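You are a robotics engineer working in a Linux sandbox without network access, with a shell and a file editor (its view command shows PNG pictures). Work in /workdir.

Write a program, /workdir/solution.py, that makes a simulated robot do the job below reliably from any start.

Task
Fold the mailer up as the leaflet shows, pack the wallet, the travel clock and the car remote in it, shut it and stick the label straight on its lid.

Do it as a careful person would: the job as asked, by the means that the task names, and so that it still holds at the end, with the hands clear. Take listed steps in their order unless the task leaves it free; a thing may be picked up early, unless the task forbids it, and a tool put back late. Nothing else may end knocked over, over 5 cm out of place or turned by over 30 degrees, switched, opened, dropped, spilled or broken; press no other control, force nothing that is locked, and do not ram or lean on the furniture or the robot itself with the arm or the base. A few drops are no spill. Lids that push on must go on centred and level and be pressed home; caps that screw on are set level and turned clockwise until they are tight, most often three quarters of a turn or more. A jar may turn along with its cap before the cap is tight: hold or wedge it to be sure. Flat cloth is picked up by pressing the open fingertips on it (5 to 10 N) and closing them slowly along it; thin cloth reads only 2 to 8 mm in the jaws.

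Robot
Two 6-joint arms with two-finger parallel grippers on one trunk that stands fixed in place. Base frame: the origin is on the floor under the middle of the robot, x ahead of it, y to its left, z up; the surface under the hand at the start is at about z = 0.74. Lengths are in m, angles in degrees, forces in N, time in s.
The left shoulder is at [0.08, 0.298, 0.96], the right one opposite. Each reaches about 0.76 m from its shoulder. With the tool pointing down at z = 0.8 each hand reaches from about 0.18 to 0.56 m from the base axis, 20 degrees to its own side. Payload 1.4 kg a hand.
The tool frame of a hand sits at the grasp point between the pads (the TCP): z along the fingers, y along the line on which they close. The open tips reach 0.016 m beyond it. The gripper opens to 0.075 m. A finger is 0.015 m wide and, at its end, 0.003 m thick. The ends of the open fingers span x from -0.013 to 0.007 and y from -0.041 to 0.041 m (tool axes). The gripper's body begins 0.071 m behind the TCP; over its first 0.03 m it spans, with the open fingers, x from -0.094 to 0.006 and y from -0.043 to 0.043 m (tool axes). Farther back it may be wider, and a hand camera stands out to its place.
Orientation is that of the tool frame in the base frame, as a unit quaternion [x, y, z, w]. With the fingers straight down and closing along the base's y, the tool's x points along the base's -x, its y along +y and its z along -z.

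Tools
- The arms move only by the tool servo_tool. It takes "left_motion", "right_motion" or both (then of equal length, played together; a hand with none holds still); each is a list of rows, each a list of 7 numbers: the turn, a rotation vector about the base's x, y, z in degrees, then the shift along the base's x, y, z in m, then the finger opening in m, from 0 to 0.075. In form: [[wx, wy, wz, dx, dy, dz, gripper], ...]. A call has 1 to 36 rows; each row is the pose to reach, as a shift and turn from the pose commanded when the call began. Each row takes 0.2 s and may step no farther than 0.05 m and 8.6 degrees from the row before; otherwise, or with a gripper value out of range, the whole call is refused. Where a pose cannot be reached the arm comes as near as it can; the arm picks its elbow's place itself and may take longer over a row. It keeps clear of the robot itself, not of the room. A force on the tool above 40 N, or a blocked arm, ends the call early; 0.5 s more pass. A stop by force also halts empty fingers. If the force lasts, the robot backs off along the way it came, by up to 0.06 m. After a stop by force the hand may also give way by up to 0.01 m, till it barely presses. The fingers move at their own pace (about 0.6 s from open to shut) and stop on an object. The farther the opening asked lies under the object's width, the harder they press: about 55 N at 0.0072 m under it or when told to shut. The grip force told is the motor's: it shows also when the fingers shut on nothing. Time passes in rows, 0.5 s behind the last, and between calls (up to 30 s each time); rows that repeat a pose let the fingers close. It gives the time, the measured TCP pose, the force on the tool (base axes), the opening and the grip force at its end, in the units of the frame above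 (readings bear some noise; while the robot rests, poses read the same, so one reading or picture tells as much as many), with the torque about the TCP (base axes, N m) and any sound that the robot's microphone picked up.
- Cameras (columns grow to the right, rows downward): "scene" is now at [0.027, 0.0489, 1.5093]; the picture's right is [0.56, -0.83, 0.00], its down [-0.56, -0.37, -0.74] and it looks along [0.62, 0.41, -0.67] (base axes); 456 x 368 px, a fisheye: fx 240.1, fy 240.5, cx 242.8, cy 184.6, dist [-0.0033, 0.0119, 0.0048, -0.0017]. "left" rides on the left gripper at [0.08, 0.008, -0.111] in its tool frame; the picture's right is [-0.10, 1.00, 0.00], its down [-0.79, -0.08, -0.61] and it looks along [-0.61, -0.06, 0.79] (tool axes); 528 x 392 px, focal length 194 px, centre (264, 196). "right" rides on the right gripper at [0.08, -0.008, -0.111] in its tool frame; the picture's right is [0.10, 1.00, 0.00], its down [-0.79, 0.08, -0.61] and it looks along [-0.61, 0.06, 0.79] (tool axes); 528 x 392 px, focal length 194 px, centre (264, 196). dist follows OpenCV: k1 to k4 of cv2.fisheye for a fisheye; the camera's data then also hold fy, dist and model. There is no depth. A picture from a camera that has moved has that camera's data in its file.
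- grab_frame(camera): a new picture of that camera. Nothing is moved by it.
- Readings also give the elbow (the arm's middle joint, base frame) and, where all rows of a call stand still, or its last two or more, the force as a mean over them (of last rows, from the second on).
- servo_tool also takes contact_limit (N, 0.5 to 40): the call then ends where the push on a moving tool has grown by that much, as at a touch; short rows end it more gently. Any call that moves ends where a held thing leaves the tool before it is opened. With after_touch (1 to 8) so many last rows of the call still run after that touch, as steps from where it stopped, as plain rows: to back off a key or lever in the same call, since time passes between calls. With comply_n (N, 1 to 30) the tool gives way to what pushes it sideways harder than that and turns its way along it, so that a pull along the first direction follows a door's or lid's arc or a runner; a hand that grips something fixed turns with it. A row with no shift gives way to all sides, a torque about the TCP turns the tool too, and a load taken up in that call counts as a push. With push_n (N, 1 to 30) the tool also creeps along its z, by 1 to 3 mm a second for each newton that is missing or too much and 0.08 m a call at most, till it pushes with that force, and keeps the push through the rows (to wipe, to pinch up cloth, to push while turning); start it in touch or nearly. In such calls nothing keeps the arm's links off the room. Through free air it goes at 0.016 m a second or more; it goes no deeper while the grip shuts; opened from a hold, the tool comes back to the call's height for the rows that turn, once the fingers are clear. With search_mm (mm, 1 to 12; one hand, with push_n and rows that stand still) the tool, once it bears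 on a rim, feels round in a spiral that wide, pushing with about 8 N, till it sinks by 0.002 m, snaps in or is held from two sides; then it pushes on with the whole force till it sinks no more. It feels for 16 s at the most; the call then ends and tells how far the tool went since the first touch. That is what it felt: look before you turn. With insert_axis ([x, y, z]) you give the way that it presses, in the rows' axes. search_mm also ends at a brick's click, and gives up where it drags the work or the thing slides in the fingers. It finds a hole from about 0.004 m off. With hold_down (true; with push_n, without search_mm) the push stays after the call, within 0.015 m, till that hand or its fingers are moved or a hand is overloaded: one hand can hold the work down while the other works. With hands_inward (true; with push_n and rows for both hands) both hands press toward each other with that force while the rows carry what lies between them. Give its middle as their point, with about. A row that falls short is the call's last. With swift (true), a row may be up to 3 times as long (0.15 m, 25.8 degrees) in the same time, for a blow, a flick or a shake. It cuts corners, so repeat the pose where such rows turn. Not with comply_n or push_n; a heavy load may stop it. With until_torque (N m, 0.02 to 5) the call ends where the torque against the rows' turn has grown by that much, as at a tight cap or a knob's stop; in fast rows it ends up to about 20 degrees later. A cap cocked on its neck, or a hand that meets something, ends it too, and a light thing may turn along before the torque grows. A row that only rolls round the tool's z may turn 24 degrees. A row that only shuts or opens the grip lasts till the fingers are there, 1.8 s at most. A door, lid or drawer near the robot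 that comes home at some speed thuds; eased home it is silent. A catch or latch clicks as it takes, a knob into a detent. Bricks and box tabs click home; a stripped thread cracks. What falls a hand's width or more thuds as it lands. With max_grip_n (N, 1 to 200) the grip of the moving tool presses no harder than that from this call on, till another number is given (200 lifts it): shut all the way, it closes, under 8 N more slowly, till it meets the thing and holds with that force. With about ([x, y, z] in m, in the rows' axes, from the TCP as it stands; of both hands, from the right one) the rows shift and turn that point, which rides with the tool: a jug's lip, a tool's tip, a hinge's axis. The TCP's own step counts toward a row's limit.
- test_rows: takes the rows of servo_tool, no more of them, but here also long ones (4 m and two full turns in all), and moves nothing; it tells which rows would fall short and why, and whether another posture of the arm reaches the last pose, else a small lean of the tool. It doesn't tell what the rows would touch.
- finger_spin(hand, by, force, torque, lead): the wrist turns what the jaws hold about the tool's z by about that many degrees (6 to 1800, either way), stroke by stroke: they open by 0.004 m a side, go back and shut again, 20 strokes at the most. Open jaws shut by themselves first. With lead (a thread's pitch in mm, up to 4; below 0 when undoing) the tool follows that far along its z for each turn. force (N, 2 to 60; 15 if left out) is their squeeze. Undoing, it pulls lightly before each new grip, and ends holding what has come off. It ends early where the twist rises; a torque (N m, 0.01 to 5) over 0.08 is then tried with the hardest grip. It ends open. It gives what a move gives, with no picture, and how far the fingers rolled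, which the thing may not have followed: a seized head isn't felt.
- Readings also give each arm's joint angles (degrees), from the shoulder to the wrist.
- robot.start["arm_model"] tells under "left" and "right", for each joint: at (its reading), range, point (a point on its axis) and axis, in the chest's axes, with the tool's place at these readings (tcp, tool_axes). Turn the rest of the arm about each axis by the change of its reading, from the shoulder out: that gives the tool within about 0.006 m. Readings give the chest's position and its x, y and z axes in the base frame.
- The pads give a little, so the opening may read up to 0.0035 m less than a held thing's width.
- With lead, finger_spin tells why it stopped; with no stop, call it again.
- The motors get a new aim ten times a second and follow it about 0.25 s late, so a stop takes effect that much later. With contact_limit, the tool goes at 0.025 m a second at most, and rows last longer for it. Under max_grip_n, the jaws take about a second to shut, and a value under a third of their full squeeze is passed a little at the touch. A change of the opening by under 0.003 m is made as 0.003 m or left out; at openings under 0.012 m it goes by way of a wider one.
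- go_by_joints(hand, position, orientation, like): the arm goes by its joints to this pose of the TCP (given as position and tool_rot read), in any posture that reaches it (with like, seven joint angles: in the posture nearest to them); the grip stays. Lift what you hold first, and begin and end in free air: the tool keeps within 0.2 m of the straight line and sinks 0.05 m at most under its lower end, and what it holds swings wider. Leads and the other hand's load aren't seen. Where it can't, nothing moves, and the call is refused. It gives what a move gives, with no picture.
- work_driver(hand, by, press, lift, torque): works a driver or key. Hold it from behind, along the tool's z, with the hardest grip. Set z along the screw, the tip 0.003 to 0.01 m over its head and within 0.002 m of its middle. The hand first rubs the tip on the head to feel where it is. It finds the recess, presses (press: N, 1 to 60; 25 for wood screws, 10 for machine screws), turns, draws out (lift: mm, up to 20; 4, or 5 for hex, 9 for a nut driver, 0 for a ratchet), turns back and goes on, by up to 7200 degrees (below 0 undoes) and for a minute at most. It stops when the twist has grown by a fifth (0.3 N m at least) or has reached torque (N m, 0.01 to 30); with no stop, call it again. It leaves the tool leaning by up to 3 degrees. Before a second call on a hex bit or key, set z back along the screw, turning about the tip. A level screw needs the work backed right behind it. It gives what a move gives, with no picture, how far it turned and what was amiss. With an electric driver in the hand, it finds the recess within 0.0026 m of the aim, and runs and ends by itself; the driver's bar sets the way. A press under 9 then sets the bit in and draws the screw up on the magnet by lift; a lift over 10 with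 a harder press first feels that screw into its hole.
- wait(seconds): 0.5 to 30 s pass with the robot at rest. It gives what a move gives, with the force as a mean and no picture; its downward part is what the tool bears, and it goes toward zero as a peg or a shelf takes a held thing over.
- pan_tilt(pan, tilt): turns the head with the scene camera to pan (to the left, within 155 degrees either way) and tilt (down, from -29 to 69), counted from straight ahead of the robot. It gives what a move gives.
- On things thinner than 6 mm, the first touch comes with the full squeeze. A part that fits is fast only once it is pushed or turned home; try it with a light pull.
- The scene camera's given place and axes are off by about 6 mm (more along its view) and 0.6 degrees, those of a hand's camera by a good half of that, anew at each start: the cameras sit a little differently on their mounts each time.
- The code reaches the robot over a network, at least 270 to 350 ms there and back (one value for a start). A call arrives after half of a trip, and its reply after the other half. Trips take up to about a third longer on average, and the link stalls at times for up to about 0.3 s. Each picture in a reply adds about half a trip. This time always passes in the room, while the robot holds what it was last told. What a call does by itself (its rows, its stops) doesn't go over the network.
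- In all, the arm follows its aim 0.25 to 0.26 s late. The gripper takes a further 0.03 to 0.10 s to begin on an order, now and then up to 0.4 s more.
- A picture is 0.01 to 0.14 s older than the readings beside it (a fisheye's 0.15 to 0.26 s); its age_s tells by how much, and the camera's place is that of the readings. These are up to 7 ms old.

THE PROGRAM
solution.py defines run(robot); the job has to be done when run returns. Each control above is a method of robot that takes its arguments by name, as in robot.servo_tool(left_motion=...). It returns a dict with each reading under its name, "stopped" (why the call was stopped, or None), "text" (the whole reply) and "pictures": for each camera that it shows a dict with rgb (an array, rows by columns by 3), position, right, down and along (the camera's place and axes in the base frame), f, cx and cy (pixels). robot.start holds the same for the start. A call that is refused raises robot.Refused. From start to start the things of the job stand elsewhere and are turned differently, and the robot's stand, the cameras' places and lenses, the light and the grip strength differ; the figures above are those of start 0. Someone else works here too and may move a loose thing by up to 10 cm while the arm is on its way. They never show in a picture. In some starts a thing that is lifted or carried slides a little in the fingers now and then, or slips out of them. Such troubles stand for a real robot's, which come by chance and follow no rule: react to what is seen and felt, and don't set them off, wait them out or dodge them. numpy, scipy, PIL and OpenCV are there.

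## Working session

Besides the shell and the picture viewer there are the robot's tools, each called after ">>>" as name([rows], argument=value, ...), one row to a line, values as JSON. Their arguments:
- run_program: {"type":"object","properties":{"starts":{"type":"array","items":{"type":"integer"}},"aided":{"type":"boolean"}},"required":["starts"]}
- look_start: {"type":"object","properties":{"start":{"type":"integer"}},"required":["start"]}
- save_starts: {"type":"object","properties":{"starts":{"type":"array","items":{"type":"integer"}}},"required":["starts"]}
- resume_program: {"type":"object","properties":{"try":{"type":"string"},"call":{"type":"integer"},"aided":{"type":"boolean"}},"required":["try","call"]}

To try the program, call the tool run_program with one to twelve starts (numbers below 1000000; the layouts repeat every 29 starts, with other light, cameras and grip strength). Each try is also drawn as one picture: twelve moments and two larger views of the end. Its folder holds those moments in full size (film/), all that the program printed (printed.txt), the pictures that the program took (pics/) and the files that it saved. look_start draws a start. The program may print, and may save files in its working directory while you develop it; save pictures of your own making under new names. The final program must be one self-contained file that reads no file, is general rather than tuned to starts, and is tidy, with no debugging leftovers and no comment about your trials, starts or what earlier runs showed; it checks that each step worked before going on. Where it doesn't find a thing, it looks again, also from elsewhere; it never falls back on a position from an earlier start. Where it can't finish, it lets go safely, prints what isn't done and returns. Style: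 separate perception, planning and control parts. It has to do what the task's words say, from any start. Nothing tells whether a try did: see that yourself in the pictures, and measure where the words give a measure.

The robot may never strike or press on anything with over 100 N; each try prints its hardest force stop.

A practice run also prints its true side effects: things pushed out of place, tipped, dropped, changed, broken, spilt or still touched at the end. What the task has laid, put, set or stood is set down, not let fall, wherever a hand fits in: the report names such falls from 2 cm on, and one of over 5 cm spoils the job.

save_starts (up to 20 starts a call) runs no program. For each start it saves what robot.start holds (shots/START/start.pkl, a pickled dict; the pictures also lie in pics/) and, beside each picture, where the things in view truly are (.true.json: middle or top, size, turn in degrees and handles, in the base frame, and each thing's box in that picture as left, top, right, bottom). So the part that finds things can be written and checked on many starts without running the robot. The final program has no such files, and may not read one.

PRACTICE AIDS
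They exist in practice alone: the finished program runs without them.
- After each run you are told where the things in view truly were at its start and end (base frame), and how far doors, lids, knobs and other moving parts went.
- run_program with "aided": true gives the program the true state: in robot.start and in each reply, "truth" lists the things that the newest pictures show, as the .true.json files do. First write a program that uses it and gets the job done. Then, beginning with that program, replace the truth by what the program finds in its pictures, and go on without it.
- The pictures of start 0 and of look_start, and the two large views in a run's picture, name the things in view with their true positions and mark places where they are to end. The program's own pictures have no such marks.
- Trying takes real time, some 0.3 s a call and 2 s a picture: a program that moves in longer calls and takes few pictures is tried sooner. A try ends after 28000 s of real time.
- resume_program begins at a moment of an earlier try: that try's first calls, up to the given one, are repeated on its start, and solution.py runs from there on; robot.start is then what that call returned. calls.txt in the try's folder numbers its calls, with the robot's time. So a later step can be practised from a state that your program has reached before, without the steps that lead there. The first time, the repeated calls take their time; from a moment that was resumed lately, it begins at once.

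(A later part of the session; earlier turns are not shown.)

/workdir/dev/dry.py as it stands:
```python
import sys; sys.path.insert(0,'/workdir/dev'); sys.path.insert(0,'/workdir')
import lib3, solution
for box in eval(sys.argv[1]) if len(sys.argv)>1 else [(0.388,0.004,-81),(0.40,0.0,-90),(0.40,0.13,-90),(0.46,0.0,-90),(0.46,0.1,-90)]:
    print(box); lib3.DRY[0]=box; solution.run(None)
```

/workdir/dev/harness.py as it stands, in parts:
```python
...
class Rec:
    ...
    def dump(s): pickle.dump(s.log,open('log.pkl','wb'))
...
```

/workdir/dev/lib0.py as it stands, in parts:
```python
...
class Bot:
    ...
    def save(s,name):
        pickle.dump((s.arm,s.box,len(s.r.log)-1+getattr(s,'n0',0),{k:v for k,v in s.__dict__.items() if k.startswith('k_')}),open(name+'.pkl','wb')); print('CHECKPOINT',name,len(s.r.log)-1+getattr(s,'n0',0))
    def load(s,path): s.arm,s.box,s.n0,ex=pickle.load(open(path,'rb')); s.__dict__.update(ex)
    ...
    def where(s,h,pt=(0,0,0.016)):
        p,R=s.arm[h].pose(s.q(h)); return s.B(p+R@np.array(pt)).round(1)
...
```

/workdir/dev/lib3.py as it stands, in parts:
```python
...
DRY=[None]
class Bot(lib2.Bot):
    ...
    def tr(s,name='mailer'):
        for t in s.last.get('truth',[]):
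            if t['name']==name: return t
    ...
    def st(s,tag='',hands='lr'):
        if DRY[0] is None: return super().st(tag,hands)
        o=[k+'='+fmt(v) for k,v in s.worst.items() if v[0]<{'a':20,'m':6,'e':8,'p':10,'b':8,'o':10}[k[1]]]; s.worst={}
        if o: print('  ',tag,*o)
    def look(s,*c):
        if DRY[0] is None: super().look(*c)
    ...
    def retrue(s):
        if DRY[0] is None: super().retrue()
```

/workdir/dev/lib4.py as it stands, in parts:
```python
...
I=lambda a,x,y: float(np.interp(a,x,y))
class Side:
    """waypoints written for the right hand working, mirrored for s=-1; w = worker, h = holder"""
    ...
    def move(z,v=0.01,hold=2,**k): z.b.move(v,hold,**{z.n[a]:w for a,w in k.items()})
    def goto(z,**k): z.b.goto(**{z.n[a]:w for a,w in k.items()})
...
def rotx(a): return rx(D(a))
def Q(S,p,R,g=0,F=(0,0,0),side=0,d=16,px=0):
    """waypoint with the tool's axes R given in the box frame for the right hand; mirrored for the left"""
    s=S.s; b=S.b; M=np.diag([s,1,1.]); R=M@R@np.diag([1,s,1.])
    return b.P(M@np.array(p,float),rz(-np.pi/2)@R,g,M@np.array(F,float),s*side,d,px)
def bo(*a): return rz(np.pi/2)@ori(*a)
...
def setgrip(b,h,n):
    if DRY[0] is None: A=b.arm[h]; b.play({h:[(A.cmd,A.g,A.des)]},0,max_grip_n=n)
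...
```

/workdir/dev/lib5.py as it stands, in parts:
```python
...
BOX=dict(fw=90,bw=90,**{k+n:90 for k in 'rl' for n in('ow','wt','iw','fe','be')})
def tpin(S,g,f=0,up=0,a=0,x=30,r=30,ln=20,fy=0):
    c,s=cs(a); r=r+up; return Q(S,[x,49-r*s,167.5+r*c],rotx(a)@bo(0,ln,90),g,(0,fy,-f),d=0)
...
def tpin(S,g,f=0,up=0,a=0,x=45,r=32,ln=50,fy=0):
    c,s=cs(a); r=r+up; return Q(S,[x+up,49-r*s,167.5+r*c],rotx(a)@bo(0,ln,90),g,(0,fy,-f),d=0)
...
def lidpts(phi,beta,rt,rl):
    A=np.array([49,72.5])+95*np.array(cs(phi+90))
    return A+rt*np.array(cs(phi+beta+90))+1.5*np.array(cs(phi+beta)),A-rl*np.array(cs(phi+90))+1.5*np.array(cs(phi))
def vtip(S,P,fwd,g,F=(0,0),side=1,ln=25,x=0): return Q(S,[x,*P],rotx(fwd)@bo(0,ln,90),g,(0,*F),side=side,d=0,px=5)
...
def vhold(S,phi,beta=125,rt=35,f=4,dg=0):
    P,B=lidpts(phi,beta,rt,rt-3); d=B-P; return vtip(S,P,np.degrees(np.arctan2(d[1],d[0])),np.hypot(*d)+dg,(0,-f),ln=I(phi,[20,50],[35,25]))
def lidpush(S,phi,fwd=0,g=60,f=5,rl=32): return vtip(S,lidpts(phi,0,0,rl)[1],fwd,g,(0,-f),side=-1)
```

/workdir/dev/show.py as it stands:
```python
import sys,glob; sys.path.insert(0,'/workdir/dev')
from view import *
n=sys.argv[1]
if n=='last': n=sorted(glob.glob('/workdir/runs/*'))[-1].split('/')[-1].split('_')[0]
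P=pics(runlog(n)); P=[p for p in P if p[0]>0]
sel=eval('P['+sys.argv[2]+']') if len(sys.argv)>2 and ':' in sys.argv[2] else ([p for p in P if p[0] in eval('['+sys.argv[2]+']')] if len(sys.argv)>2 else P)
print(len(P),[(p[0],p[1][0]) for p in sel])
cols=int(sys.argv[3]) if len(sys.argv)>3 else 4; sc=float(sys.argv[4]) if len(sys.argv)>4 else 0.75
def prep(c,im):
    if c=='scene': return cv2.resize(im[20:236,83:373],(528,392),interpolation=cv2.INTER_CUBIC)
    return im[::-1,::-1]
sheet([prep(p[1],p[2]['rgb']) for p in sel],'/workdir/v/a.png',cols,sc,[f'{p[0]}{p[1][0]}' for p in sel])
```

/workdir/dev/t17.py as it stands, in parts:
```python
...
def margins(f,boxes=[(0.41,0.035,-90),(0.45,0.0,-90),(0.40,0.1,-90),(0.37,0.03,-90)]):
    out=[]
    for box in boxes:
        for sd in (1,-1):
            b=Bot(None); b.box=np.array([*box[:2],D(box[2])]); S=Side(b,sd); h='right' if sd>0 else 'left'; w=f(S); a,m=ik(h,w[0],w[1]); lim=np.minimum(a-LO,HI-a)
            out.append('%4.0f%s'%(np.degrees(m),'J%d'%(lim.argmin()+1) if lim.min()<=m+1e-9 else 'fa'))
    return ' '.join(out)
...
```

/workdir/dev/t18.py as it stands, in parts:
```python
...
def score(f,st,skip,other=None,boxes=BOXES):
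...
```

```bash
cd /workdir; cat dev/util.py dev/flatfit.py dev/res.sh dev/t17.py dev/t18.py; python3 dev/t7.py
```

```text
import numpy as np, cv2, pickle, json
from scipy.spatial.transform import Rotation as Rot
def load(s): return pickle.load(open(f'/workdir/shots/{s}/start.pkl','rb'))
def truth(s):
    T={}
    for c in ['scene','left','right']:
        for t in json.load(open(f'/workdir/shots/{s}/pics/000_{c}.true.json'))['things']: T[t['name']]=t
    return T
def camR(p):
    R=np.array([p['right'],p['down'],p['along']],float).T
    u,_,v=np.linalg.svd(R); return u@v
def project(p,P):
    P=np.asarray(P,float); X=(P-np.asarray(p['position']))@camR(p)
    if p.get('model')=='fisheye':
        r=np.hypot(X[...,0],X[...,1]); th=np.arctan2(r,X[...,2]); k=p['dist']
        d=th*(1+k[0]*th**2+k[1]*th**4+k[2]*th**6+k[3]*th**8)/np.maximum(r,1e-9)
        return np.stack([p['f']*d*X[...,0]+p['cx'],p['fy']*d*X[...,1]+p['cy']],-1)
    z=np.maximum(X[...,2],1e-6)
    return np.stack([p['f']*X[...,0]/z+p['cx'],p['f']*X[...,1]/z+p['cy']],-1)
def ray(p,uv):
    uv=np.asarray(uv,float)
    x=(uv[...,0]-p['cx'])/p['f']; y=(uv[...,1]-p['cy'])/p.get('fy',p['f'])
    if p.get('model')=='fisheye':
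        d=np.hypot(x,y); th=d.copy(); k=p['dist']
        for _ in range(10): th=d/(1+k[0]*th**2+k[1]*th**4+k[2]*th**6+k[3]*th**8)
        s=np.sin(th)/np.maximum(d,1e-9); v=np.stack([x*s,y*s,np.cos(th)],-1)
    else: v=np.stack([x,y,np.ones_like(x)],-1)
    return v@camR(p).T
def onplane(p,uv,z):
    v=ray(p,uv); o=np.asarray(p['position']); return o+v*((z-o[2])/v[...,2])[...,None]
def topview(p,z=0.741,x0=0.05,x1=0.95,y0=-0.75,y1=0.75,res=0.002):
    xs=np.arange(x1,x0,-res); ys=np.arange(y1,y0,-res)
    X,Y=np.meshgrid(xs,ys,indexing='ij'); uv=project(p,np.stack([X,Y,np.full_like(X,z)],-1)).astype(np.float32)
    return cv2.remap(p['rgb'],uv[...,0],uv[...,1],cv2.INTER_CUBIC)
import numpy as np, cv2
from scipy.ndimage import map_coordinates
from scipy.optimize import least_squares
from kin import *
from util import *
def mat(v): return Rot.from_rotvec(v).as_matrix()
def rv(R): return Rot.from_matrix(R).as_rotvec()
HALF=[(12,-120.7),(95,-120.7),None,(97,-118.7),(115.6,-117.2),(140.6,-102.5),(140.6,-57),None,(145,-50.9),(170,-50.9),None,(173,-46.7),(246.2,-43.6),(246.2,-12),None,(246.2,12),(246.2,43.6),(173,46.7),None,(170,50.9),(145,50.9),None,(140.6,57),(140.6,102.5),(115.6,117.2),None,(110,128.2),(120,134.2),(130.3,142.2),(140.6,152.3),(149.6,163.5),(149.6,186.9),(90,208.2),None,(83,218),(83,258),None,(62,280.5),(0,280.5)]
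def samples(half=HALF,step=4):
    P=[];N=[]
    for a,b in zip(half,half[1:]):
        if a is None or b is None: continue
        a=np.array(a,float);b=np.array(b,float);L=np.linalg.norm(b-a);n=max(1,int(L/step)); t=(b-a)/L
        for i in range(n):
            p=a+(b-a)*(i+.5)/n
            for s in (1,-1): P.append([s*p[0],p[1],3]); N.append([s*t[1],-t[0],0])
    return np.array(P)/1000,np.array(N)
def proj(R,o,K,P):
    X=(P-o)@R; z=np.maximum(X[:,2],1e-3); x=X[:,:2]/z[:,None]; r2=(x**2).sum(1,keepdims=True)
    return K[0]*x*(1+K[3]*r2)+K[1:3]
def edges(rgb,R,o,K,P,N,rad):
    f=rgb.astype(np.float32); g=cv2.GaussianBlur(f[...,0]-0.6*f[...,2],(0,0),0.7); ch=cv2.GaussianBlur(np.log((f[...,0]+5)/(f[...,2]+5)),(0,0),1.0)
    T=np.cross(N,[0,0,1]); u=proj(R,o,K,P); t=proj(R,o,K,P+T*1e-4)-u; n=np.stack([t[:,1],-t[:,0]],1); n/=np.linalg.norm(n,axis=1,keepdims=True)+1e-12
    n*=np.sign(((proj(R,o,K,P+N*1e-4)-u)*n).sum(1))[:,None]
    s=np.arange(-rad-4,rad+4.01,0.5); Q=u[:,None]+n[:,None]*s[None,:,None]
    G=map_coordinates(g,[Q[...,1],Q[...,0]],order=1,cval=np.nan); C=map_coordinates(ch,[Q[...,1],Q[...,0]],order=1,cval=np.nan)
    d=G[:,6:-10]-G[:,10:-6]; ok=(C[:,:-16]>0.25)&(C[:,16:]<-0.12)
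    d=np.nan_to_num(d); sc=np.where(ok,d,0); k=np.clip(sc.argmax(1),1,d.shape[1]-2); i=np.arange(len(P))
    a,b,c=d[i,k-1],d[i,k],d[i,k+1]; off=s[8:-8][k]+0.5*np.clip(0.5*(a-c)/np.minimum(a-2*b+c,-1e-6),-1,1)
    good=(sc[i,k]>8)&(((P-o)@R)[:,2]>0.02)
    return good,u+n*off[:,None],n
def fitpose(rgb,R,o,K,P,N,rads=(25,15,8,4,3,2)):
    for rad in rads:
        good,q,n=edges(rgb,R,o,K,P,N,rad)
        def res(x): return np.r_[((proj(mat(x[:3])@R,o+x[3:],K,P[good])-q[good])*n[good]).sum(1),x*3]
        x=least_squares(res,np.zeros(6),loss='cauchy',f_scale=rad/5).x; r=res(x)[:-6]
        R=mat(x[:3])@R; o=o+x[3:]
    return R,o,good,q,n,r
cd /workdir; rm -f v/a.png; python3 dev/show.py last "${1:-0:20}" ${2:-4} ${3:-0.75} 2>&1 >/dev/null | tail -1
from lib5 import *
def margins(f,boxes=[(0.41,0.035,-90),(0.45,0.0,-90),(0.40,0.1,-90),(0.37,0.03,-90)]):
    out=[]
    for box in boxes:
        for sd in (1,-1):
            b=Bot(None); b.box=np.array([*box[:2],D(box[2])]); S=Side(b,sd); h='right' if sd>0 else 'left'; w=f(S); a,m=ik(h,w[0],w[1]); lim=np.minimum(a-LO,HI-a)
            out.append('%4.0f%s'%(np.degrees(m),'J%d'%(lim.argmin()+1) if lim.min()<=m+1e-9 else 'fa'))
    return ' '.join(out)
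if __name__=='__main__':
  for ln in (30,45,60,75):
    for yaw in (90,-90):
      for a in (0,45,90):
        c,s=cs(a); print(ln,yaw,a,margins(lambda S:Q(S,[55,49-35*s,167.5+35*c],rotx(a)@bo(0,ln,yaw),0,d=0)))
  print('V')
  for fw,y,z in ((-25,35,145),(-10,35,145),(0,35,145),(10,10,140),(20,-15,125),(35,-30,100)):
    for ln in (0,20): print(fw,ln,margins(lambda S:Q(S,[10,y,z],bo(fw,ln,90),0,d=0)))
from lib5 import *
import itertools, geo
BOXES=[(0.41,0.035,-90),(0.46,0.0,-90),(0.40,0.1,-90)]
def score(f,st,skip,other=None,boxes=BOXES):
    worst={}
    def put(k,v): worst[k]=min(worst.get(k,(1e9,)),v)
    for box in boxes:
        for sd in (1,-1):
            b=Bot(None); b.box=np.array([*box[:2],D(box[2])]); S=Side(b,sd); h,o=('right','left') if sd>0 else ('left','right'); w=f(S); a,m=ik(h,w[0],w[1])
            put('m',(np.degrees(m),''))
            if m<D(5): return worst
            A=dict(h=h,a=a,parts=geo.armparts(h,a,w[2]),tip=w[0]+w[1]@[0,0,0.016]); put('p',geo.plat(A))
            if sd>0 and box is boxes[0]: put('b',geo.Scene(box).vsbox(A,frames(st),skip,28))
            if other and box is boxes[0]:
                w2=other(Side(b,-sd)); put('aa',geo.pair(A['parts'],geo.armparts(o,ik(o,w2[0],w2[1])[0],w2[2])))
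    return worst
if __name__=='__main__':
  for a in (0,40,100,160):
    res=[]
    for ln,yaw,hd in itertools.product((35,50,65),(-60,-30,0,30,60,90),(20,0,-25,-50)):
        w=score(lambda S:push(S,'rlw',dict(bw=90,rlw=a),np.array([135,175]),bo(0,ln,yaw,hd)),dict(BOX,rlw=a),('rlw',),lambda S:tpin(S,0,x=45,ln=45))
        if 'b' in w and w['m'][0]>5: res.append((min(w['m'][0],w['b'][0]*2,w['aa'][0]/2,w['p'][0]),ln,yaw,hd,' '.join(k+'='+fmt(v) for k,v in w.items())))
    print(a); [print('  ',*r[1:]) for r in sorted(res,reverse=True)[:7]]
0 | box 0.41 0.15   22 | wal 0.37 0.54  -57 | clo 0.54 0.52  -55 | rem 0.41 -0.11   50 | fee 0.49 -0.23  -90 | lab 0.44 -0.23  -90
1 | box 0.45 0.01 -132 | wal 0.36 0.34   89 | clo 0.30 0.17   55 | rem 0.41 -0.28   38 | lab 0.35 -0.43  -96
2 | box 0.38 -0.07  -39 | wal 0.31 0.39   -1 | clo 0.52 0.28    6 | rem 0.26 -0.52  117 | fee 0.51 -0.44  -96 | lab 0.46 -0.44  -96
3 | box 0.45 -0.03  -96 | wal 0.26 0.14  173 | clo 0.27 0.35  132 | rem 0.36 -0.31  -38 | fee 0.37 -0.48 -105 | lab 0.33 -0.47 -105
4 | box 0.42 0.05  -88 | wal 0.52 0.45  -65 | clo 0.35 0.42   59 | rem 0.62 -0.16 -148 | lab 0.57 -0.28 -111
5 | box 0.32 0.00 -100 | wal 0.36 0.36  103 | clo 0.50 0.35  -82 | rem 0.57 -0.24   64 | fee 0.44 -0.43  -80 | lab 0.39 -0.44  -80
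6 | box 0.42 0.17   79 | wal 0.37 0.44  -65 | clo 0.53 0.55    0 | rem 0.35 -0.23 -124 | lab 0.58 -0.20 -108
7 | box 0.26 0.12 -111 | wal 0.24 0.49   13 | clo 0.44 0.46   -3 | rem 0.38 -0.25    9 | lab 0.51 -0.17  -53
8 | box 0.55 0.13  106 | wal 0.49 0.42  128 | clo 0.61 0.42 -116 | rem 0.49 -0.43  -71 | lab 0.65 -0.34  -76
9 | box 0.45 0.13 -113 | wal 0.49 0.51  -95 | rem 0.48 -0.15  127 | lab 0.70 -0.30  -85
10 | box 0.25 0.03  -95 | wal 0.55 0.19  -36 | clo 0.42 0.30   70 | rem 0.63 -0.19  124 | fee 0.46 -0.45  -55 | lab 0.42 -0.48  -55
11 | box 0.39 0.00  -81 | wal 0.40 0.49  153 | clo 0.33 0.33   50 | rem 0.54 -0.20   34 | fee 0.42 -0.37 -106 | lab 0.38 -0.35 -106
12 | box 0.39 0.19  -98 | wal 0.46 0.49  -46 | clo 0.61 0.61  142 | rem 0.65 -0.07 -148 | fee 0.57 -0.25  -95 | lab 0.52 -0.25  -95
13 | box 0.46 0.05  -88 | wal 0.49 0.46  -73 | clo 0.69 0.40 -104 | rem 0.73 -0.08    8 | fee 0.54 -0.33  -71 | lab 0.50 -0.34  -71
14 | box 0.24 -0.05  -95 | wal 0.43 0.17   71 | clo 0.52 0.32 -165 | rem 0.40 -0.30   11 | lab 0.52 -0.36  -98
15 | box 0.35 0.01  -93 | wal 0.24 0.21 -102 | clo 0.32 0.44 -124 | rem 0.22 -0.34   77 | lab 0.51 -0.27  -85
16 | box 0.41 0.09  -86 | wal 0.63 0.44   55 | clo 0.52 0.36  -49 | rem 0.75 -0.09  118 | lab 0.55 -0.31  -91
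17 | box 0.30 0.03  -88 | wal 0.48 0.28   39 | clo 0.34 0.45  133 | rem 0.38 -0.31 -167 | lab 0.54 -0.19 -105
18 | box 0.21 0.17  -82 | wal 0.34 0.56 -147 | clo 0.36 0.43  148 | rem 0.24 -0.20  115 | fee 0.43 -0.28  -89 | lab 0.38 -0.28  -89
19 | box 0.38 0.05  -81 | wal 0.55 0.34 -153 | clo 0.51 0.45  123 | rem 0.54 -0.14   -5 | fee 0.44 -0.33  -87 | lab 0.39 -0.33  -87
20 | box 0.43 0.17  -84 | wal 0.55 0.39   -3 | clo 0.63 0.58  -27 | rem 0.38 -0.13 -120 | lab 0.56 -0.14 -106
21 | box 0.47 0.10  -88 | wal 0.32 0.35  119 | clo 0.51 0.48  170 | rem 0.39 -0.24   50 | lab 0.57 -0.33  -94
22 | box 0.43 0.08 -119 | wal 0.29 0.39   62 | clo 0.41 0.42   62 | rem 0.27 -0.22  132 | lab 0.57 -0.32  -54
23 | box 0.38 0.20  -90 | wal 0.33 0.57    2 | clo 0.48 0.48   43 | rem 0.24 -0.16   33 | lab 0.47 -0.27  -67
24 | box 0.37 0.12 -120 | wal 0.51 0.49  130 | clo 0.59 0.37   86 | rem 0.57 -0.09   52 | lab 0.61 -0.21 -125
25 | box 0.50 0.10   -3 | wal 0.36 0.41   67 | clo 0.50 0.56  -80 | rem 0.46 -0.11   41 | fee 0.50 -0.39  -92 | lab 0.46 -0.39  -92
26 | box 0.46 0.09 -136 | wal 0.37 0.34   91 | clo 0.46 0.41  -40 | rem 0.38 -0.20  -41
27 | box 0.39 0.13 -117 | wal 0.44 0.48 -125 | clo 0.58 0.39  -90 | rem 0.66 -0.06 -139 | fee 0.63 -0.25 -101 | lab 0.58 -0.24 -101
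28 | box 0.34 0.06 -127 | wal 0.56 0.19  -97 | clo 0.41 0.38   45 | rem 0.40 -0.26 -104 | lab 0.54 -0.42 -120Traceback (most recent call last):
  File "/workdir/dev/t7.py", line 15, in <module>
    print(T['label'],T['label feeder'],T.keys())
                     ~^^^^^^^^^^^^^^^^
KeyError: 'label feeder'
```

```bash
cd /workdir; cat > dev/t19.py <<'E'
from lib5 import *
from t17 import margins
for ln in (35,45,55,65):
  for name,beta,off in (('over',35,30),('35',35,0),('70',70,0),('115',115,0)):
    P,_=lidpts(0,beta,I(beta,[35,100],[48,37]),0); P=P+[3,off]
    print(ln,name,P.round(),margins(lambda S: vtip(S,P,0,75,ln=ln)))
  print(ln,'up',margins(lambda S: tpin(S,75,a=20,up=55,ln=ln)))
E
cd dev; python3 t19.py
```

```text
35 over [ 26. 238.]   -2fa   12fa  -13fa  -13fa  -15fa   14J4   16fa   22J4
35 35 [ 26. 208.]    6fa   21fa   -5fa   -5fa   -7fa   22J4   25fa   29J4
35 70 [ 13. 183.]   18fa   30J4    8fa    8fa    4fa   29J4   37J4   36J4
35 115 [ 18. 153.]   23fa   36J4   12fa   12fa    9fa   35J4   42J4   42J4
35 up   47J4   43J4   43J4   43J4   49J4   35J6   49J4   44J4
45 over [ 26. 238.]   14fa   25J4    1fa    1fa    3fa   21J4   33fa   33J4
45 35 [ 26. 208.]   22fa   32J4    9fa    9fa   11fa   28J4   42fa   39J4
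45 70 [ 13. 183.]   34fa   40J4   21fa   21fa   23fa   35J4   50J4   46J4
45 115 [ 18. 153.]   39fa   45J4   25fa   25fa   27fa   41J4   52J5   48J5
45 up   54J4   43J6   47J6   47J6   59J4   29J6   56J5   46J6
55 over [ 26. 238.]   31fa   36J4   15fa   15fa   22fa   28J4   42J5   38J5
55 35 [ 26. 208.]   39fa   37J5   23fa   23fa   30fa   34J4   42J5   38J5
55 70 [ 13. 183.]   42J5   38J5   35fa   35fa   41fa   35J5   43J5   39J5
55 115 [ 18. 153.]   42J5   37J5   39J5   39J5   45fa   35J5   43J5   39J5
55 up   43J5   36J5   38J5   38J5   50J5   21J6   44J5   37J5
65 over [ 26. 238.]   33J5   28J5   29J5   29J5   38J5   24J5   34J5   29J5
65 35 [ 26. 208.]   33J5   28J5   29J5   29J5   38J5   24J5   34J5   29J5
65 70 [ 13. 183.]   33J5   28J5   29J5   29J5   39J5   24J5   34J5   29J5
65 115 [ 18. 153.]   33J5   28J5   29J5   29J5   38J5   24J5   34J5   29J5
65 up   31J5   24J5   27J5   27J5   39J5    8J6   32J5   25J5
```

```bash
cd /workdir; cat >> dev/lib5.py <<'E'
def vpush(S,phi,beta,f=1,off=0):
    P,_=lidpts(phi,beta,I(beta,[35,100],[48,37]),0); n=f*I(beta,[35,80],[1,7]); P=P+[I(beta,[60,100],[3,0]),off]
    return vtip(S,P,I(beta,[60,115],[0,-8]),75,(n*I(beta,[35,70,115],[-0.4,0.15,0.25]),-n),ln=I(beta,[35,100],[52,38]))
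E
python3 dev/dry.py "[(0.41,0.035,-89)]"
```

```text
(0.41, 0.035, -89)
```

>>> resume_program(try="079_start11", call=270, aided=true)

```text
start 11: the program ran to its end; ended at 771 s after 21 calls; force stops 1, the hardest at 40 N; side effects: none; picture: runs/080_start11/film.png
truly, at the start (base frame, m): mailer middle [0.388, 0.004, 0.741], turned -81.0 degrees; wallet middle [0.401, 0.49, 0.748], turned 153.0 degrees; mailer inside top [0.392, 0.005, 0.743], turned -81.0 degrees; travel clock middle [0.325, 0.33, 0.748], turned 50.0 degrees; car remote middle [0.535, -0.195, 0.748], turned 34.0 degrees; label middle [0.376, -0.354, 0.815], turned -106.0 degrees; mailer left inner wall middle [0.355, 0.213, 0.741], turned to -0.0 degrees (shut 90.0, open 0.0); mailer left wall top middle [0.361, 0.175, 0.741], turned to -0.0 degrees (shut 90.0, open 0.0); mailer left outer wall middle [0.367, 0.137, 0.741], turned to -0.0 degrees (shut 90.0, open 0.0); label feeder middle [0.422, -0.367, 0.777], turned -106.0 degrees; mailer left back ear middle [0.451, 0.133, 0.741], turned to 0.0 degrees (shut 90.0, open 0.0); mailer left front ear middle [0.288, 0.107, 0.741], turned to -0.0 degrees (shut 90.0, open 0.0); mailer left lid wing middle [0.534, 0.142, 0.741], turned to 0.0 degrees (shut 90.0, open 0.0); mailer back wall middle [0.471, 0.018, 0.741], turned to -0.0 degrees (shut 90.0, open 0.0); mailer front wall middle [0.305, -0.009, 0.741], turned to 0.0 degrees (shut 90.0, open 0.0); mailer lid middle [0.553, 0.031, 0.741], turned to -0.0 degrees (shut 90.0, open 0.0)
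truly, at the end (base frame, m): mailer middle [0.22, 0.022, 0.741], turned -85.0 degrees; wallet middle [0.401, 0.49, 0.748], turned 153.0 degrees; mailer inside top [0.224, 0.022, 0.743], turned -85.0 degrees; travel clock middle [0.325, 0.33, 0.748], turned 50.0 degrees; car remote middle [0.535, -0.195, 0.748], turned 34.0 degrees; label middle [0.376, -0.354, 0.815], turned -106.0 degrees; mailer lid middle [0.253, 0.025, 0.858], turned to 16.7 degrees (shut 90.0, open 0.0); mailer back wall middle [0.268, 0.026, 0.777], turned to 91.1 degrees (shut 90.0, open 0.0); mailer tuck flap middle [0.214, 0.021, 0.923], turned to 33.4 degrees (shut 90.0, open 0.0); mailer right lid wing middle [0.237, -0.066, 0.849], turned to 85.9 degrees (shut 90.0, open 0.0); mailer right inner wall middle [0.228, -0.069, 0.778], turned to 88.2 degrees (shut 90.0, open 0.0); mailer right outer wall middle [0.229, -0.076, 0.777], turned to 89.6 degrees (shut 90.0, open 0.0); mailer left inner wall middle [0.212, 0.113, 0.778], turned to 86.2 degrees (shut 90.0, open 0.0); mailer left outer wall middle [0.211, 0.12, 0.777], turned to 89.6 degrees (shut 90.0, open 0.0); mailer front wall middle [0.171, 0.017, 0.777], turned to 90.0 degrees (shut 90.0, open 0.0); mailer leaflet middle [0.633, 0.542, 0.873], turned -88.0 degrees
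truly, parts that move: mailer left inner wall turns from 90 (shut) to 0 (open) degrees: -0 at the start, -0 to 86.2 on the way, 86.2 at the end; mailer left wall top turns from 90 (shut) to 0 (open) degrees: -0 at the start, -0 to 93.4 on the way, 93.3 at the end; mailer left outer wall turns from 90 (shut) to 0 (open) degrees: -0 at the start, -0 to 89.6 on the way, 89.6 at the end; mailer left back ear turns from 90 (shut) to 0 (open) degrees: 0 at the start, 0 to 89.4 on the way, 89.4 at the end; mailer left front ear turns from 90 (shut) to 0 (open) degrees: -0 at the start, -0 to 89.4 on the way, 89.4 at the end; mailer left lid wing turns from 90 (shut) to 0 (open) degrees: 0 at the start, -0.4 to 156.5 on the way, 82.6 at the end; mailer back wall turns from 90 (shut) to 0 (open) degrees: -0 at the start, -0 to 91.1 on the way, 91.1 at the end; mailer front wall turns from 90 (shut) to 0 (open) degrees: 0 at the start, 0 to 90.1 on the way, 90 at the end
t30 [10, 21, 86, 83] [ 50.  26. 184.] [-2. -1.  9.] 0.0021 (array([ 1., -3.,  4.]), 3) 
t70 [10, 68, 86, 83] [ 48.  13. 168.] [-2. -1.  7.] 0.0021 (array([ 1., -3.,  4.]), 2) 
back [2, 36, 86, 83] [ 48.  27. 188.] [-2. -0. -0.] 0.0019 (array([-1.,  3.,  3.]), 1) 
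open [-1, 34, 86, 83] [ 48.  27. 188.] [-1. -1. -0.] 0.0301 (array([-1.,  2.,  1.]), 0) 
out [-1, 34, 86, 83] [102. -10. 231.] [ 1.  1. -0.] 0.0301 (array([-1.,  2.,  1.]), 0) 
CHECKPOINT tuck 276
over [-1, 34, 86, 83] [  1.  24. 234.] [-2. -0. -1.] 0.0747 (array([0., 0., 1.]), 0) 
b70 [8, 35, 86, 83] [  9.  18. 166.] [-1. -1.  3.] 0.0747 (array([  2., -17.,   1.]), 0) 
b115 [18, 34, 86, 83] [ 10.   4. 159.] [-2. -4. 13.] 0.075 (array([  2., -17.,   1.]), 0) 
V [18, 34, 86, 83] [ 14. -12. 112.] [-6. -4. -2.] 0.0336 (array([  4., -63.,   1.]), 0) 
CHECKPOINT V 282
p40 [20, 34, 86, 83] [ 15. -36.  89.] [ 2.  0. -0.] 0.0336 (array([  5., -93.,   2.]), 0) 
p65 [21, 34, 86, 84] [ 13. -46.  54.] [ 1. -1.  2.] 0.0336 (array([   2., -163.,    1.]), 0) 
CHECKPOINT in 285
let [18, 34, 86, 83] [ 16. -24.  75.] [-2. -1.  0.] 0.0595 (array([   3., -167.,    1.]), 0) 
p90 [18, 34, 86, 83] [ 17. -30.  48.] [-0. -1.  1.] 0.0595 (array([   3., -167.,    1.]), 0) 
f12 [18, 33, 86, 83] [ 35. -50.  23.] [ 0. -0.  2.] 0.0595 (array([   6., -175.,    1.]), 0) 
f20 [17, 33, 86, 83] [ 57. -72.   1.] [-0.  0.  2.] 0.0595 (array([  10., -193.,    1.]), 0) 
up [17, 33, 86, 83] [  3. -16. 126.] [ 2.  0. -1.] 0.0595 (array([  10., -193.,    1.]), 0) 
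CHECKPOINT shut 291
```

```bash
cd /workdir; ls runs/080_start11 runs/080_start11/film; sh dev/res.sh 0:3 3 0.9
```

```text
runs/080_start11:
V.pkl
calls.txt
film
film.png
in.pkl
log.pkl
pics
printed.txt
shut.pkl
solution.py
tuck.pkl

runs/080_start11/film:
00_638s.png
01_638s.png
02_672s.png
03_672s.png
04_672s.png
05_708s.png
06_708s.png
07_747s.png
08_747s.png
09_747s.png
10_771s.png
11_771s.png
```

View /workdir/runs/080_start11/film.png

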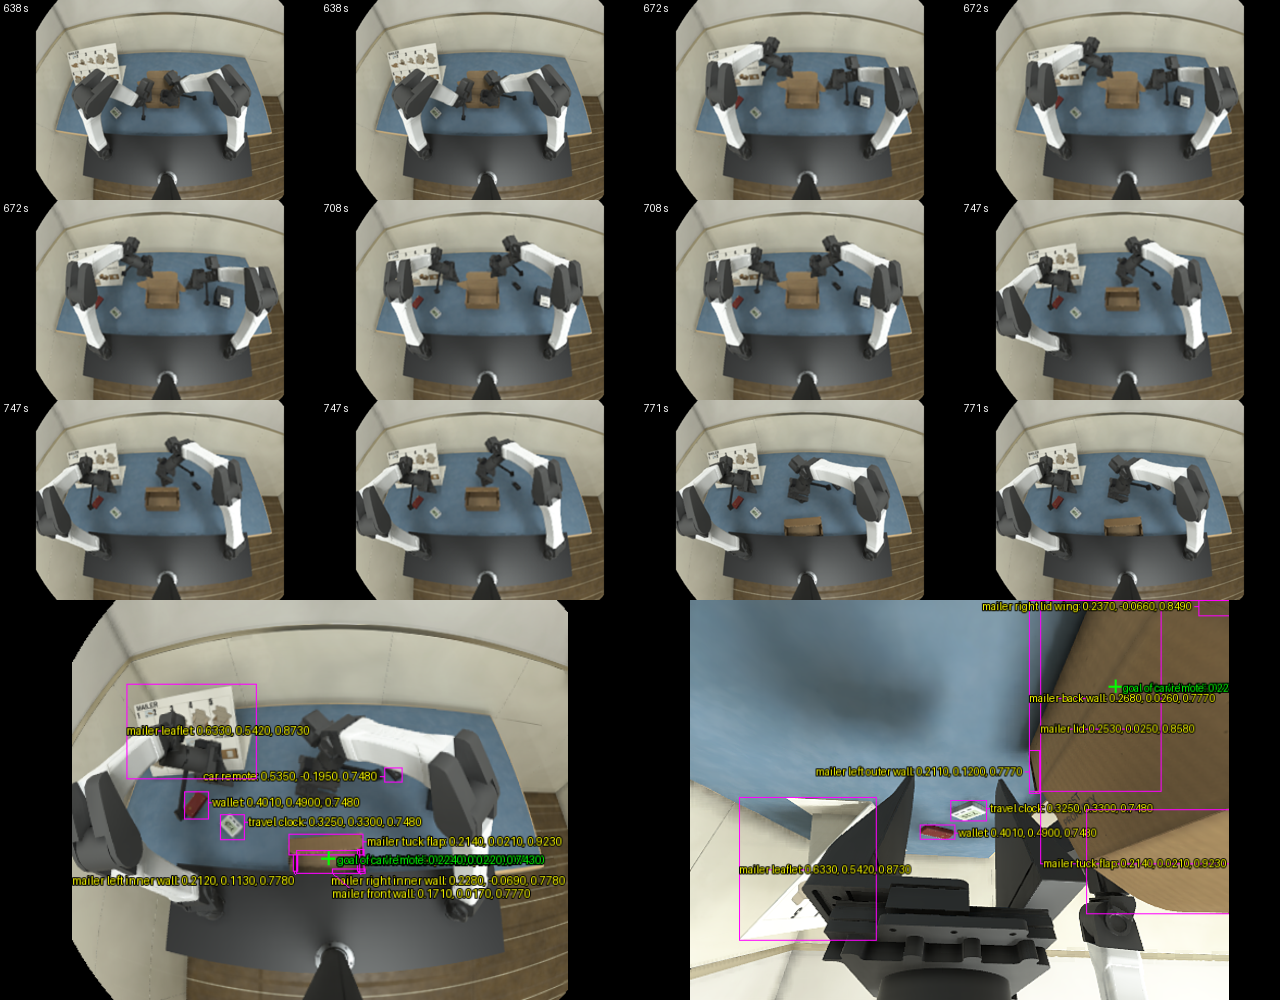

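View /workdir/v/a.png

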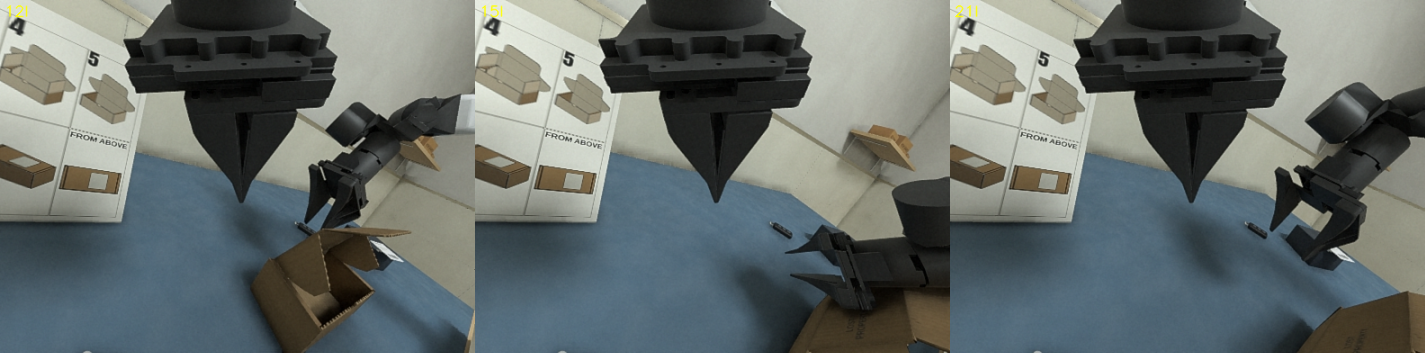

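```bash
cd /workdir; cat > dev/t19.py <<'E'
from lib5 import *
from t17 import margins
from t18 import score
for ln in (30,40,50,60):
  for a in (60,90,110,125):
    f=lambda S: tpin(S,0,a=a,ln=ln,x=45,r=34)
    w=score(f,dict(BOX,rlw=86,llw=86,tf=a),('tf',),lambda S: vtip(S,lidpts(0,115,35,32)[0],-25,50,ln=40,x=20))
    print(ln,a,margins(f),' '.join(k+'='+fmt(v) for k,v in w.items()))
for phi in (0,10,20,35,50,65):
  for ln in (20,35,50):
    P,B=lidpts(phi,120,35,32); d=B-P; f=lambda S: vtip(S,P,np.degrees(np.arctan2(d[1],d[0])),np.hypot(*d),ln=ln,x=10)
    w=score(f,dict(BOX,rlw=86,llw=86,tf=120,l=phi),('tf','l'))
    print('V',phi,ln,round(np.degrees(np.arctan2(d[1],d[0]))),margins(f),' '.join(k+'='+fmt(v) for k,v in w.items()))
E
cd dev; python3 t19.py
```

```text
30 60   39J3   28J3   40J3   40J3   50J3   19J3   32J3   22J3 m=19: p=99: b=0:f+/tf aa=51:f-/f-
30 90   -8J4  -20J4   -8J4   -8J4    1J4  -34J4  -14J4  -26J4 m=-8:
30 110  -39J4  -51J4  -38J4  -38J4  -30J4  -65J4  -47J4  -59J4 m=-39:
30 125  -50J4  -61J4  -48J4  -48J4  -41J4  -72J4  -58J4  -68J4 m=-50:
40 60   34J3   25J3   37J3   37J3   44J3   17J3   27J3   18J3 m=17: p=99: b=0:f+/tf aa=52:f-/f-
40 90  -12J4  -22J4  -10J4  -10J4   -3J4  -34J4  -18J4  -31J4 m=-12:
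40 110  -40J4  -51J4  -38J4  -38J4  -30J4  -64J4  -48J4  -60J4 m=-40:
40 125  -50J4  -60J4  -48J4  -48J4  -40J4  -71J4  -57J4  -68J4 m=-50:
50 60   31J3   23J3   35J3   35J3   40J3   18J3   23J3   16J3 m=18: p=99: b=0:f+/tf aa=53:f-/f-
50 90  -13J4  -22J4  -10J4  -10J4   -5J4  -31J4  -21J4  -32J4 m=-13:
50 110  -38J4  -49J4  -36J4  -36J4  -29J4  -61J4  -47J4  -59J4 m=-38:
50 125  -48J4  -58J4  -45J4  -45J4  -39J4  -70J4  -56J4  -66J4 m=-48:
60 60   31J3   24J3   36J3   36J3   37J4   20J3   22J3   16J3 m=20: p=99: b=0:f+/tf aa=54:f-/f-
60 90  -12J4  -20J4   -9J4   -9J4   -6J4  -26J4  -21J4  -29J4 m=-12:
60 110  -35J4  -45J4  -32J4  -32J4  -26J4  -56J4  -44J4  -55J4 m=-35:
60 125  -44J4  -54J4  -41J4  -41J4  -35J4  -67J4  -52J4  -62J4 m=-44:
V 0 20 -26  -35fa  -20J4  -46fa  -46fa  -49fa  -24J4  -15J4  -14J4 m=-35:
V 0 35 -26  -12fa  -10J4  -26fa  -26fa  -22fa   -3J4    8J4    9J4 m=-12:
V 0 50 -26   15fa   15J4   -3fa   -3fa    9fa    8J4   34J5   26J4 m=-9: p=99: b=7:f-/l
V 10 20 -16  -10fa    2J4  -20fa  -20fa  -26fa    8J4    7J4   13J4 m=-10:
V 10 35 -16   14fa   19J4    1J4    1J4    1fa   18J4   29J4   28J4 m=-5: p=99: b=9:f-/l
V 10 50 -16   39J5   35J4   23fa   23fa   31fa   27J4   39J5   37J5 m=17: p=99: b=7:f-/l
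V 20 20 -6   15fa   24J4    7fa    7fa   -4fa   27J4   27J4   30J4 m=2: p=99: b=11:f-/l
V 20 35 -6   39J4   38J4   28fa   28fa   25fa   36J4   46J4   44J4 m=23: p=99: b=11:f-/l
V 20 50 -6   44J5   40J5   41J5   41J5   48J5   38J5   45J5   42J5 m=38: p=99: b=7:f-/l
V 35 20 9   46J4   50J4   43J4   43J4   30fa   52J4   50J4   53J4 m=30: p=99: b=11:f-/l
V 35 35 9   63J4   62J6   59J4   59J4   59fa   53J6   66J3   57J3 m=53: p=99: b=9:f-/l
V 35 50 9   53J5   47J5   48J5   48J5   58J5   42J5   54J3   47J3 m=42: p=99: b=7:f-/l
V 50 20 24   69J4   57J3   66J6   66J6   61fa   45J3   64J3   51J3 m=45: p=99: b=11:f-/l
V 50 35 24   58J3   47J3   60J3   60J3   69J3   37J3   50J3   40J3 m=37: p=99: b=9:f-/l
V 50 50 24   48J3   39J3   52J3   52J3   57J3   33J3   39J3   31J3 m=33: p=99: b=7:f-/l
V 65 20 39   56J3   41J3   55J3   55J3   67J5   28J3   50J3   37J3 m=28: p=99: b=8:f+/fw
V 65 35 39   44J3   31J3   44J3   44J3   56J3   21J3   37J3   25J3 m=21: p=94:rail b=8:f+/fw
V 65 50 39   35J3   25J3   38J3   38J3   46J3   17J3   28J3   18J3 m=17: p=79:j4 b=7:f+/fw
```

```bash
cd /workdir; cat >> dev/lib5.py <<'E'
def tfork(S,beta,f=1,phi=4,r=36,x=45):
    P,_=lidpts(phi,beta,r,0)
    return Q(S,[x,*P],rotx(min(beta+phi,65))@bo(0,50,90),I(beta,[60,110],[3,40]),(0,1.5*f,-9*f),side=-1,d=0)
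def vpush(S,phi,beta,f=1,off=0):
    P,_=lidpts(phi,beta,I(beta,[50,100],[45,37]),0); n=f*I(beta,[50,80],[2,8]); P=P+[0,off]
    return vtip(S,P,I(beta,[60,115],[0,-8]),75,(n*0.2,-n),ln=I(beta,[35,100],[52,42]))
E
cat > solution.py <<'E'
import sys; sys.path.insert(0,'/workdir/dev')
from lib5 import *
def run(robot):
    b=Bot(robot); b.load('/workdir/runs/079_start11/wings.pkl'); R,L=Side(b,1),Side(b,-1); S=R
    def go(tag,*way,v=0.008,hold=2):
        S.move(v,w=list(way),hold=hold)
        if DRY[0]: b.st(tag)
        else:
            A=b.ang(); t=b.tr(); print(tag,[round(A.get(k,-1)) for k in('l','tf','rlw','llw')],b.where('right',b.arm['right'].pt).round(),np.round(b.last['right_contact_force']),b.last['right_width'],(b.B(np.array(t['centre'])).round(),t['tilt']) if t else '',b.last.get('heard',''))
    try:
        b.goto(l=L.P([230,-40,200],10,40,30,head=-20))
        go('t60',*[tpin(S,0,9,a=a,fy=1) for a in range(0,66,5)])
        go('t90',*[tfork(S,a) for a in range(65,91,5)])
        go('t120',*[tfork(S,a) for a in range(95,121,5)]); b.look('l')
        go('back',*[tfork(S,a,0,0) for a in range(110,69,-10)],tpin(S,30,a=62),hold=2); go('out',tpin(S,30,a=62,up=55),v=0.02); b.retrue(); b.save('tuck')
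        b.exp=dict(BOX,rlw=86,llw=86,tf=60); b.skip=('tf',)
        go('over',tpin(S,75,a=20,up=55),vpush(S,0,50,0,off=25),v=0.02); b.exp=None
        go('b80',*[vpush(S,0,a) for a in range(50,81,5)])
        go('b115',*[vpush(S,I(a,[80,115],[0,12]),a) for a in range(85,116,5)])
        setgrip(b,'right',15)
        go('V',vhold(S,20,120,dg=15),vhold(S,20),hold=5); b.look('l'); b.save('V')
        go('p40',*[vhold(S,p) for p in range(25,41,5)])
        go('p65',*[vhold(S,p) for p in range(45,66,5)]); b.look('l'); b.save('in')
        go('let',lidpush(S,65,15,40),lidpush(S,65,0,60),hold=3)
        go('p90',*[lidpush(S,p) for p in range(70,91,5)])
        go('f12',lidpush(S,90,f=12)); go('f20',lidpush(S,90,f=20))
        go('up',lidpush(S,90,f=0),vtip(S,(-14,130),0,60,side=-1)); b.look('l'); b.save('shut')
    finally: b.r.dump()
E
python3 dev/dry.py "[(0.41,0.035,-89)]"
```

```text
(0.41, 0.035, -89)
```

>>> resume_program(try="079_start11", call=270, aided=true)

```text
start 11: the program ran to its end; ended at 774 s after 22 calls; force stops 0; side effects: none; picture: runs/081_start11/film.png
truly, at the start (base frame, m): mailer middle [0.388, 0.004, 0.741], turned -81.0 degrees; wallet middle [0.401, 0.49, 0.748], turned 153.0 degrees; mailer inside top [0.392, 0.005, 0.743], turned -81.0 degrees; travel clock middle [0.325, 0.33, 0.748], turned 50.0 degrees; car remote middle [0.535, -0.195, 0.748], turned 34.0 degrees; label middle [0.376, -0.354, 0.815], turned -106.0 degrees; mailer left inner wall middle [0.355, 0.213, 0.741], turned to -0.0 degrees (shut 90.0, open 0.0); mailer left wall top middle [0.361, 0.175, 0.741], turned to -0.0 degrees (shut 90.0, open 0.0); mailer left outer wall middle [0.367, 0.137, 0.741], turned to -0.0 degrees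 (shut 90.0, open 0.0); label feeder middle [0.422, -0.367, 0.777], turned -106.0 degrees; mailer left back ear middle [0.451, 0.133, 0.741], turned to 0.0 degrees (shut 90.0, open 0.0); mailer left front ear middle [0.288, 0.107, 0.741], turned to -0.0 degrees (shut 90.0, open 0.0); mailer left lid wing middle [0.534, 0.142, 0.741], turned to 0.0 degrees (shut 90.0, open 0.0); mailer back wall middle [0.471, 0.018, 0.741], turned to -0.0 degrees (shut 90.0, open 0.0); mailer front wall middle [0.305, -0.009, 0.741], turned to 0.0 degrees (shut 90.0, open 0.0); mailer lid middle [0.553, 0.031, 0.741], turned to -0.0 degrees (shut 90.0, open 0.0)
truly, at the end (base frame, m): mailer middle [0.309, 0.007, 0.741], turned -89.0 degrees; wallet middle [0.401, 0.49, 0.748], turned 153.0 degrees; travel clock middle [0.325, 0.33, 0.748], turned 50.0 degrees; car remote middle [0.535, -0.195, 0.748], turned 34.0 degrees; label middle [0.376, -0.354, 0.815], turned -106.0 degrees; mailer lid middle [0.317, 0.007, 0.84], turned to 53.7 degrees (shut 90.0, open 0.0); mailer back wall middle [0.357, 0.008, 0.777], turned to 91.1 degrees (shut 90.0, open 0.0); mailer tuck flap middle [0.247, 0.006, 0.873], turned to 24.8 degrees (shut 90.0, open 0.0); mailer right lid wing middle [0.305, -0.081, 0.818], turned to 88.6 degrees (shut 90.0, open 0.0); mailer right wall top middle [0.31, -0.088, 0.812], turned to 91.2 degrees (shut 90.0, open 0.0); mailer left lid wing middle [0.302, 0.094, 0.818], turned to 88.6 degrees (shut 90.0, open 0.0); mailer left wall top middle [0.307, 0.102, 0.812], turned to 93.2 degrees (shut 90.0, open 0.0); mailer right inner wall middle [0.31, -0.085, 0.778], turned to 88.2 degrees (shut 90.0, open 0.0); mailer right outer wall middle [0.31, -0.092,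 0.777], turned to 89.6 degrees (shut 90.0, open 0.0); mailer front wall middle [0.26, 0.006, 0.777], turned to 90.1 degrees (shut 90.0, open 0.0); mailer left outer wall middle [0.307, 0.105, 0.777], turned to 89.6 degrees (shut 90.0, open 0.0)
truly, parts that move: mailer left inner wall turns from 90 (shut) to 0 (open) degrees: -0 at the start, -0 to 86.2 on the way, 86.2 at the end; mailer left wall top turns from 90 (shut) to 0 (open) degrees: -0 at the start, -0 to 93.3 on the way, 93.2 at the end; mailer left outer wall turns from 90 (shut) to 0 (open) degrees: -0 at the start, -0 to 89.6 on the way, 89.6 at the end; mailer left back ear turns from 90 (shut) to 0 (open) degrees: 0 at the start, 0 to 0 on the way, 0 at the end; mailer left front ear turns from 90 (shut) to 0 (open) degrees: -0 at the start, -0 to -0 on the way, -0 at the end; mailer left lid wing turns from 90 (shut) to 0 (open) degrees: 0 at the start, 0 to 89.1 on the way, 88.6 at the end; mailer back wall turns from 90 (shut) to 0 (open) degrees: -0 at the start, -0 to 91.1 on the way, 91.1 at the end; mailer front wall turns from 90 (shut) to 0 (open) degrees: 0 at the start, 0 to 90.1 on the way, 90.1 at the end
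t60 [10, 59, 86, 83] [ 48.  16. 172.] [-1. -1.  9.] 0.0021 (array([ 1., -3.,  4.]), 3) 
t90 [51, 28, 88, 88] [ 61.  -9. 117.] [0. 1. 4.] 0.0256 (array([-0., -2.,  2.]), 0) 
t120 [59, 28, 89, 89] [ 62.  -1. 102.] [-1.  0.  4.] 0.0406 (array([-1.,  2.,  1.]), 0) 
back [27, 28, 87, 87] [ 48.  18. 175.] [-0.  0. -2.] 0.0306 (array([5., 9., 1.]), 0) 
out [26, 26, 86, 86] [103. -30. 205.] [ 2.  1. -1.] 0.0306 (array([19.,  3.,  1.]), 0) 
CHECKPOINT tuck 277
over [26, 26, 86, 86] [  1.  12. 219.] [-4. -1. -0.] 0.075 (array([0., 0., 1.]), 0) 
b80 [30, 26, 88, 88] [ 19.  13. 139.] [-2. -0. -0.] 0.075 (array([0., 0., 1.]), 0) 
b115 [44, 26, 88, 88] [ 18.   7. 112.] [-2. -1.  1.] 0.075 (array([ 0., -6.,  1.]), 0) 
V [32, 26, 88, 88] [ 11. -12. 115.] [6. 3. 0.] 0.0357 (array([ -4., -45.,   1.]), 0) 
CHECKPOINT V 283
p40 [40, 26, 88, 88] [  8. -25. 102.] [1. 1. 2.] 0.0326 (array([ -6., -50.,   1.]), 0) 
p65 [63, 26, 89, 89] [  2. -25.  84.] [ 0. -1.  6.] 0.0323 (array([ -6., -50.,   1.]), 0) 
CHECKPOINT in 286
let [50, 26, 88, 88] [  5. -14.  88.] [-2. -0.  3.] 0.06 (array([  -7., -105.,    1.]), 0) 
p90 [87, 26, 89, 89] [  4. -21.  72.] [ 0. -0.  8.] 0.06 (array([  -7., -105.,    1.]), 0) 
f12 [87, 26, 89, 89] [  5. -22.  70.] [ 1. -1. 15.] 0.0598 (array([  -7., -105.,    1.]), 0) 
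f20 [87, 25, 89, 89] [  8. -26.  65.] [ 3. -0. 24.] 0.0598 (array([  -7., -105.,    1.]), 0) 
up [54, 25, 89, 89] [  3. -17. 125.] [ 0.  0. -0.] 0.0602 (array([  -8., -105.,    1.]), 0) 
CHECKPOINT shut 292
```

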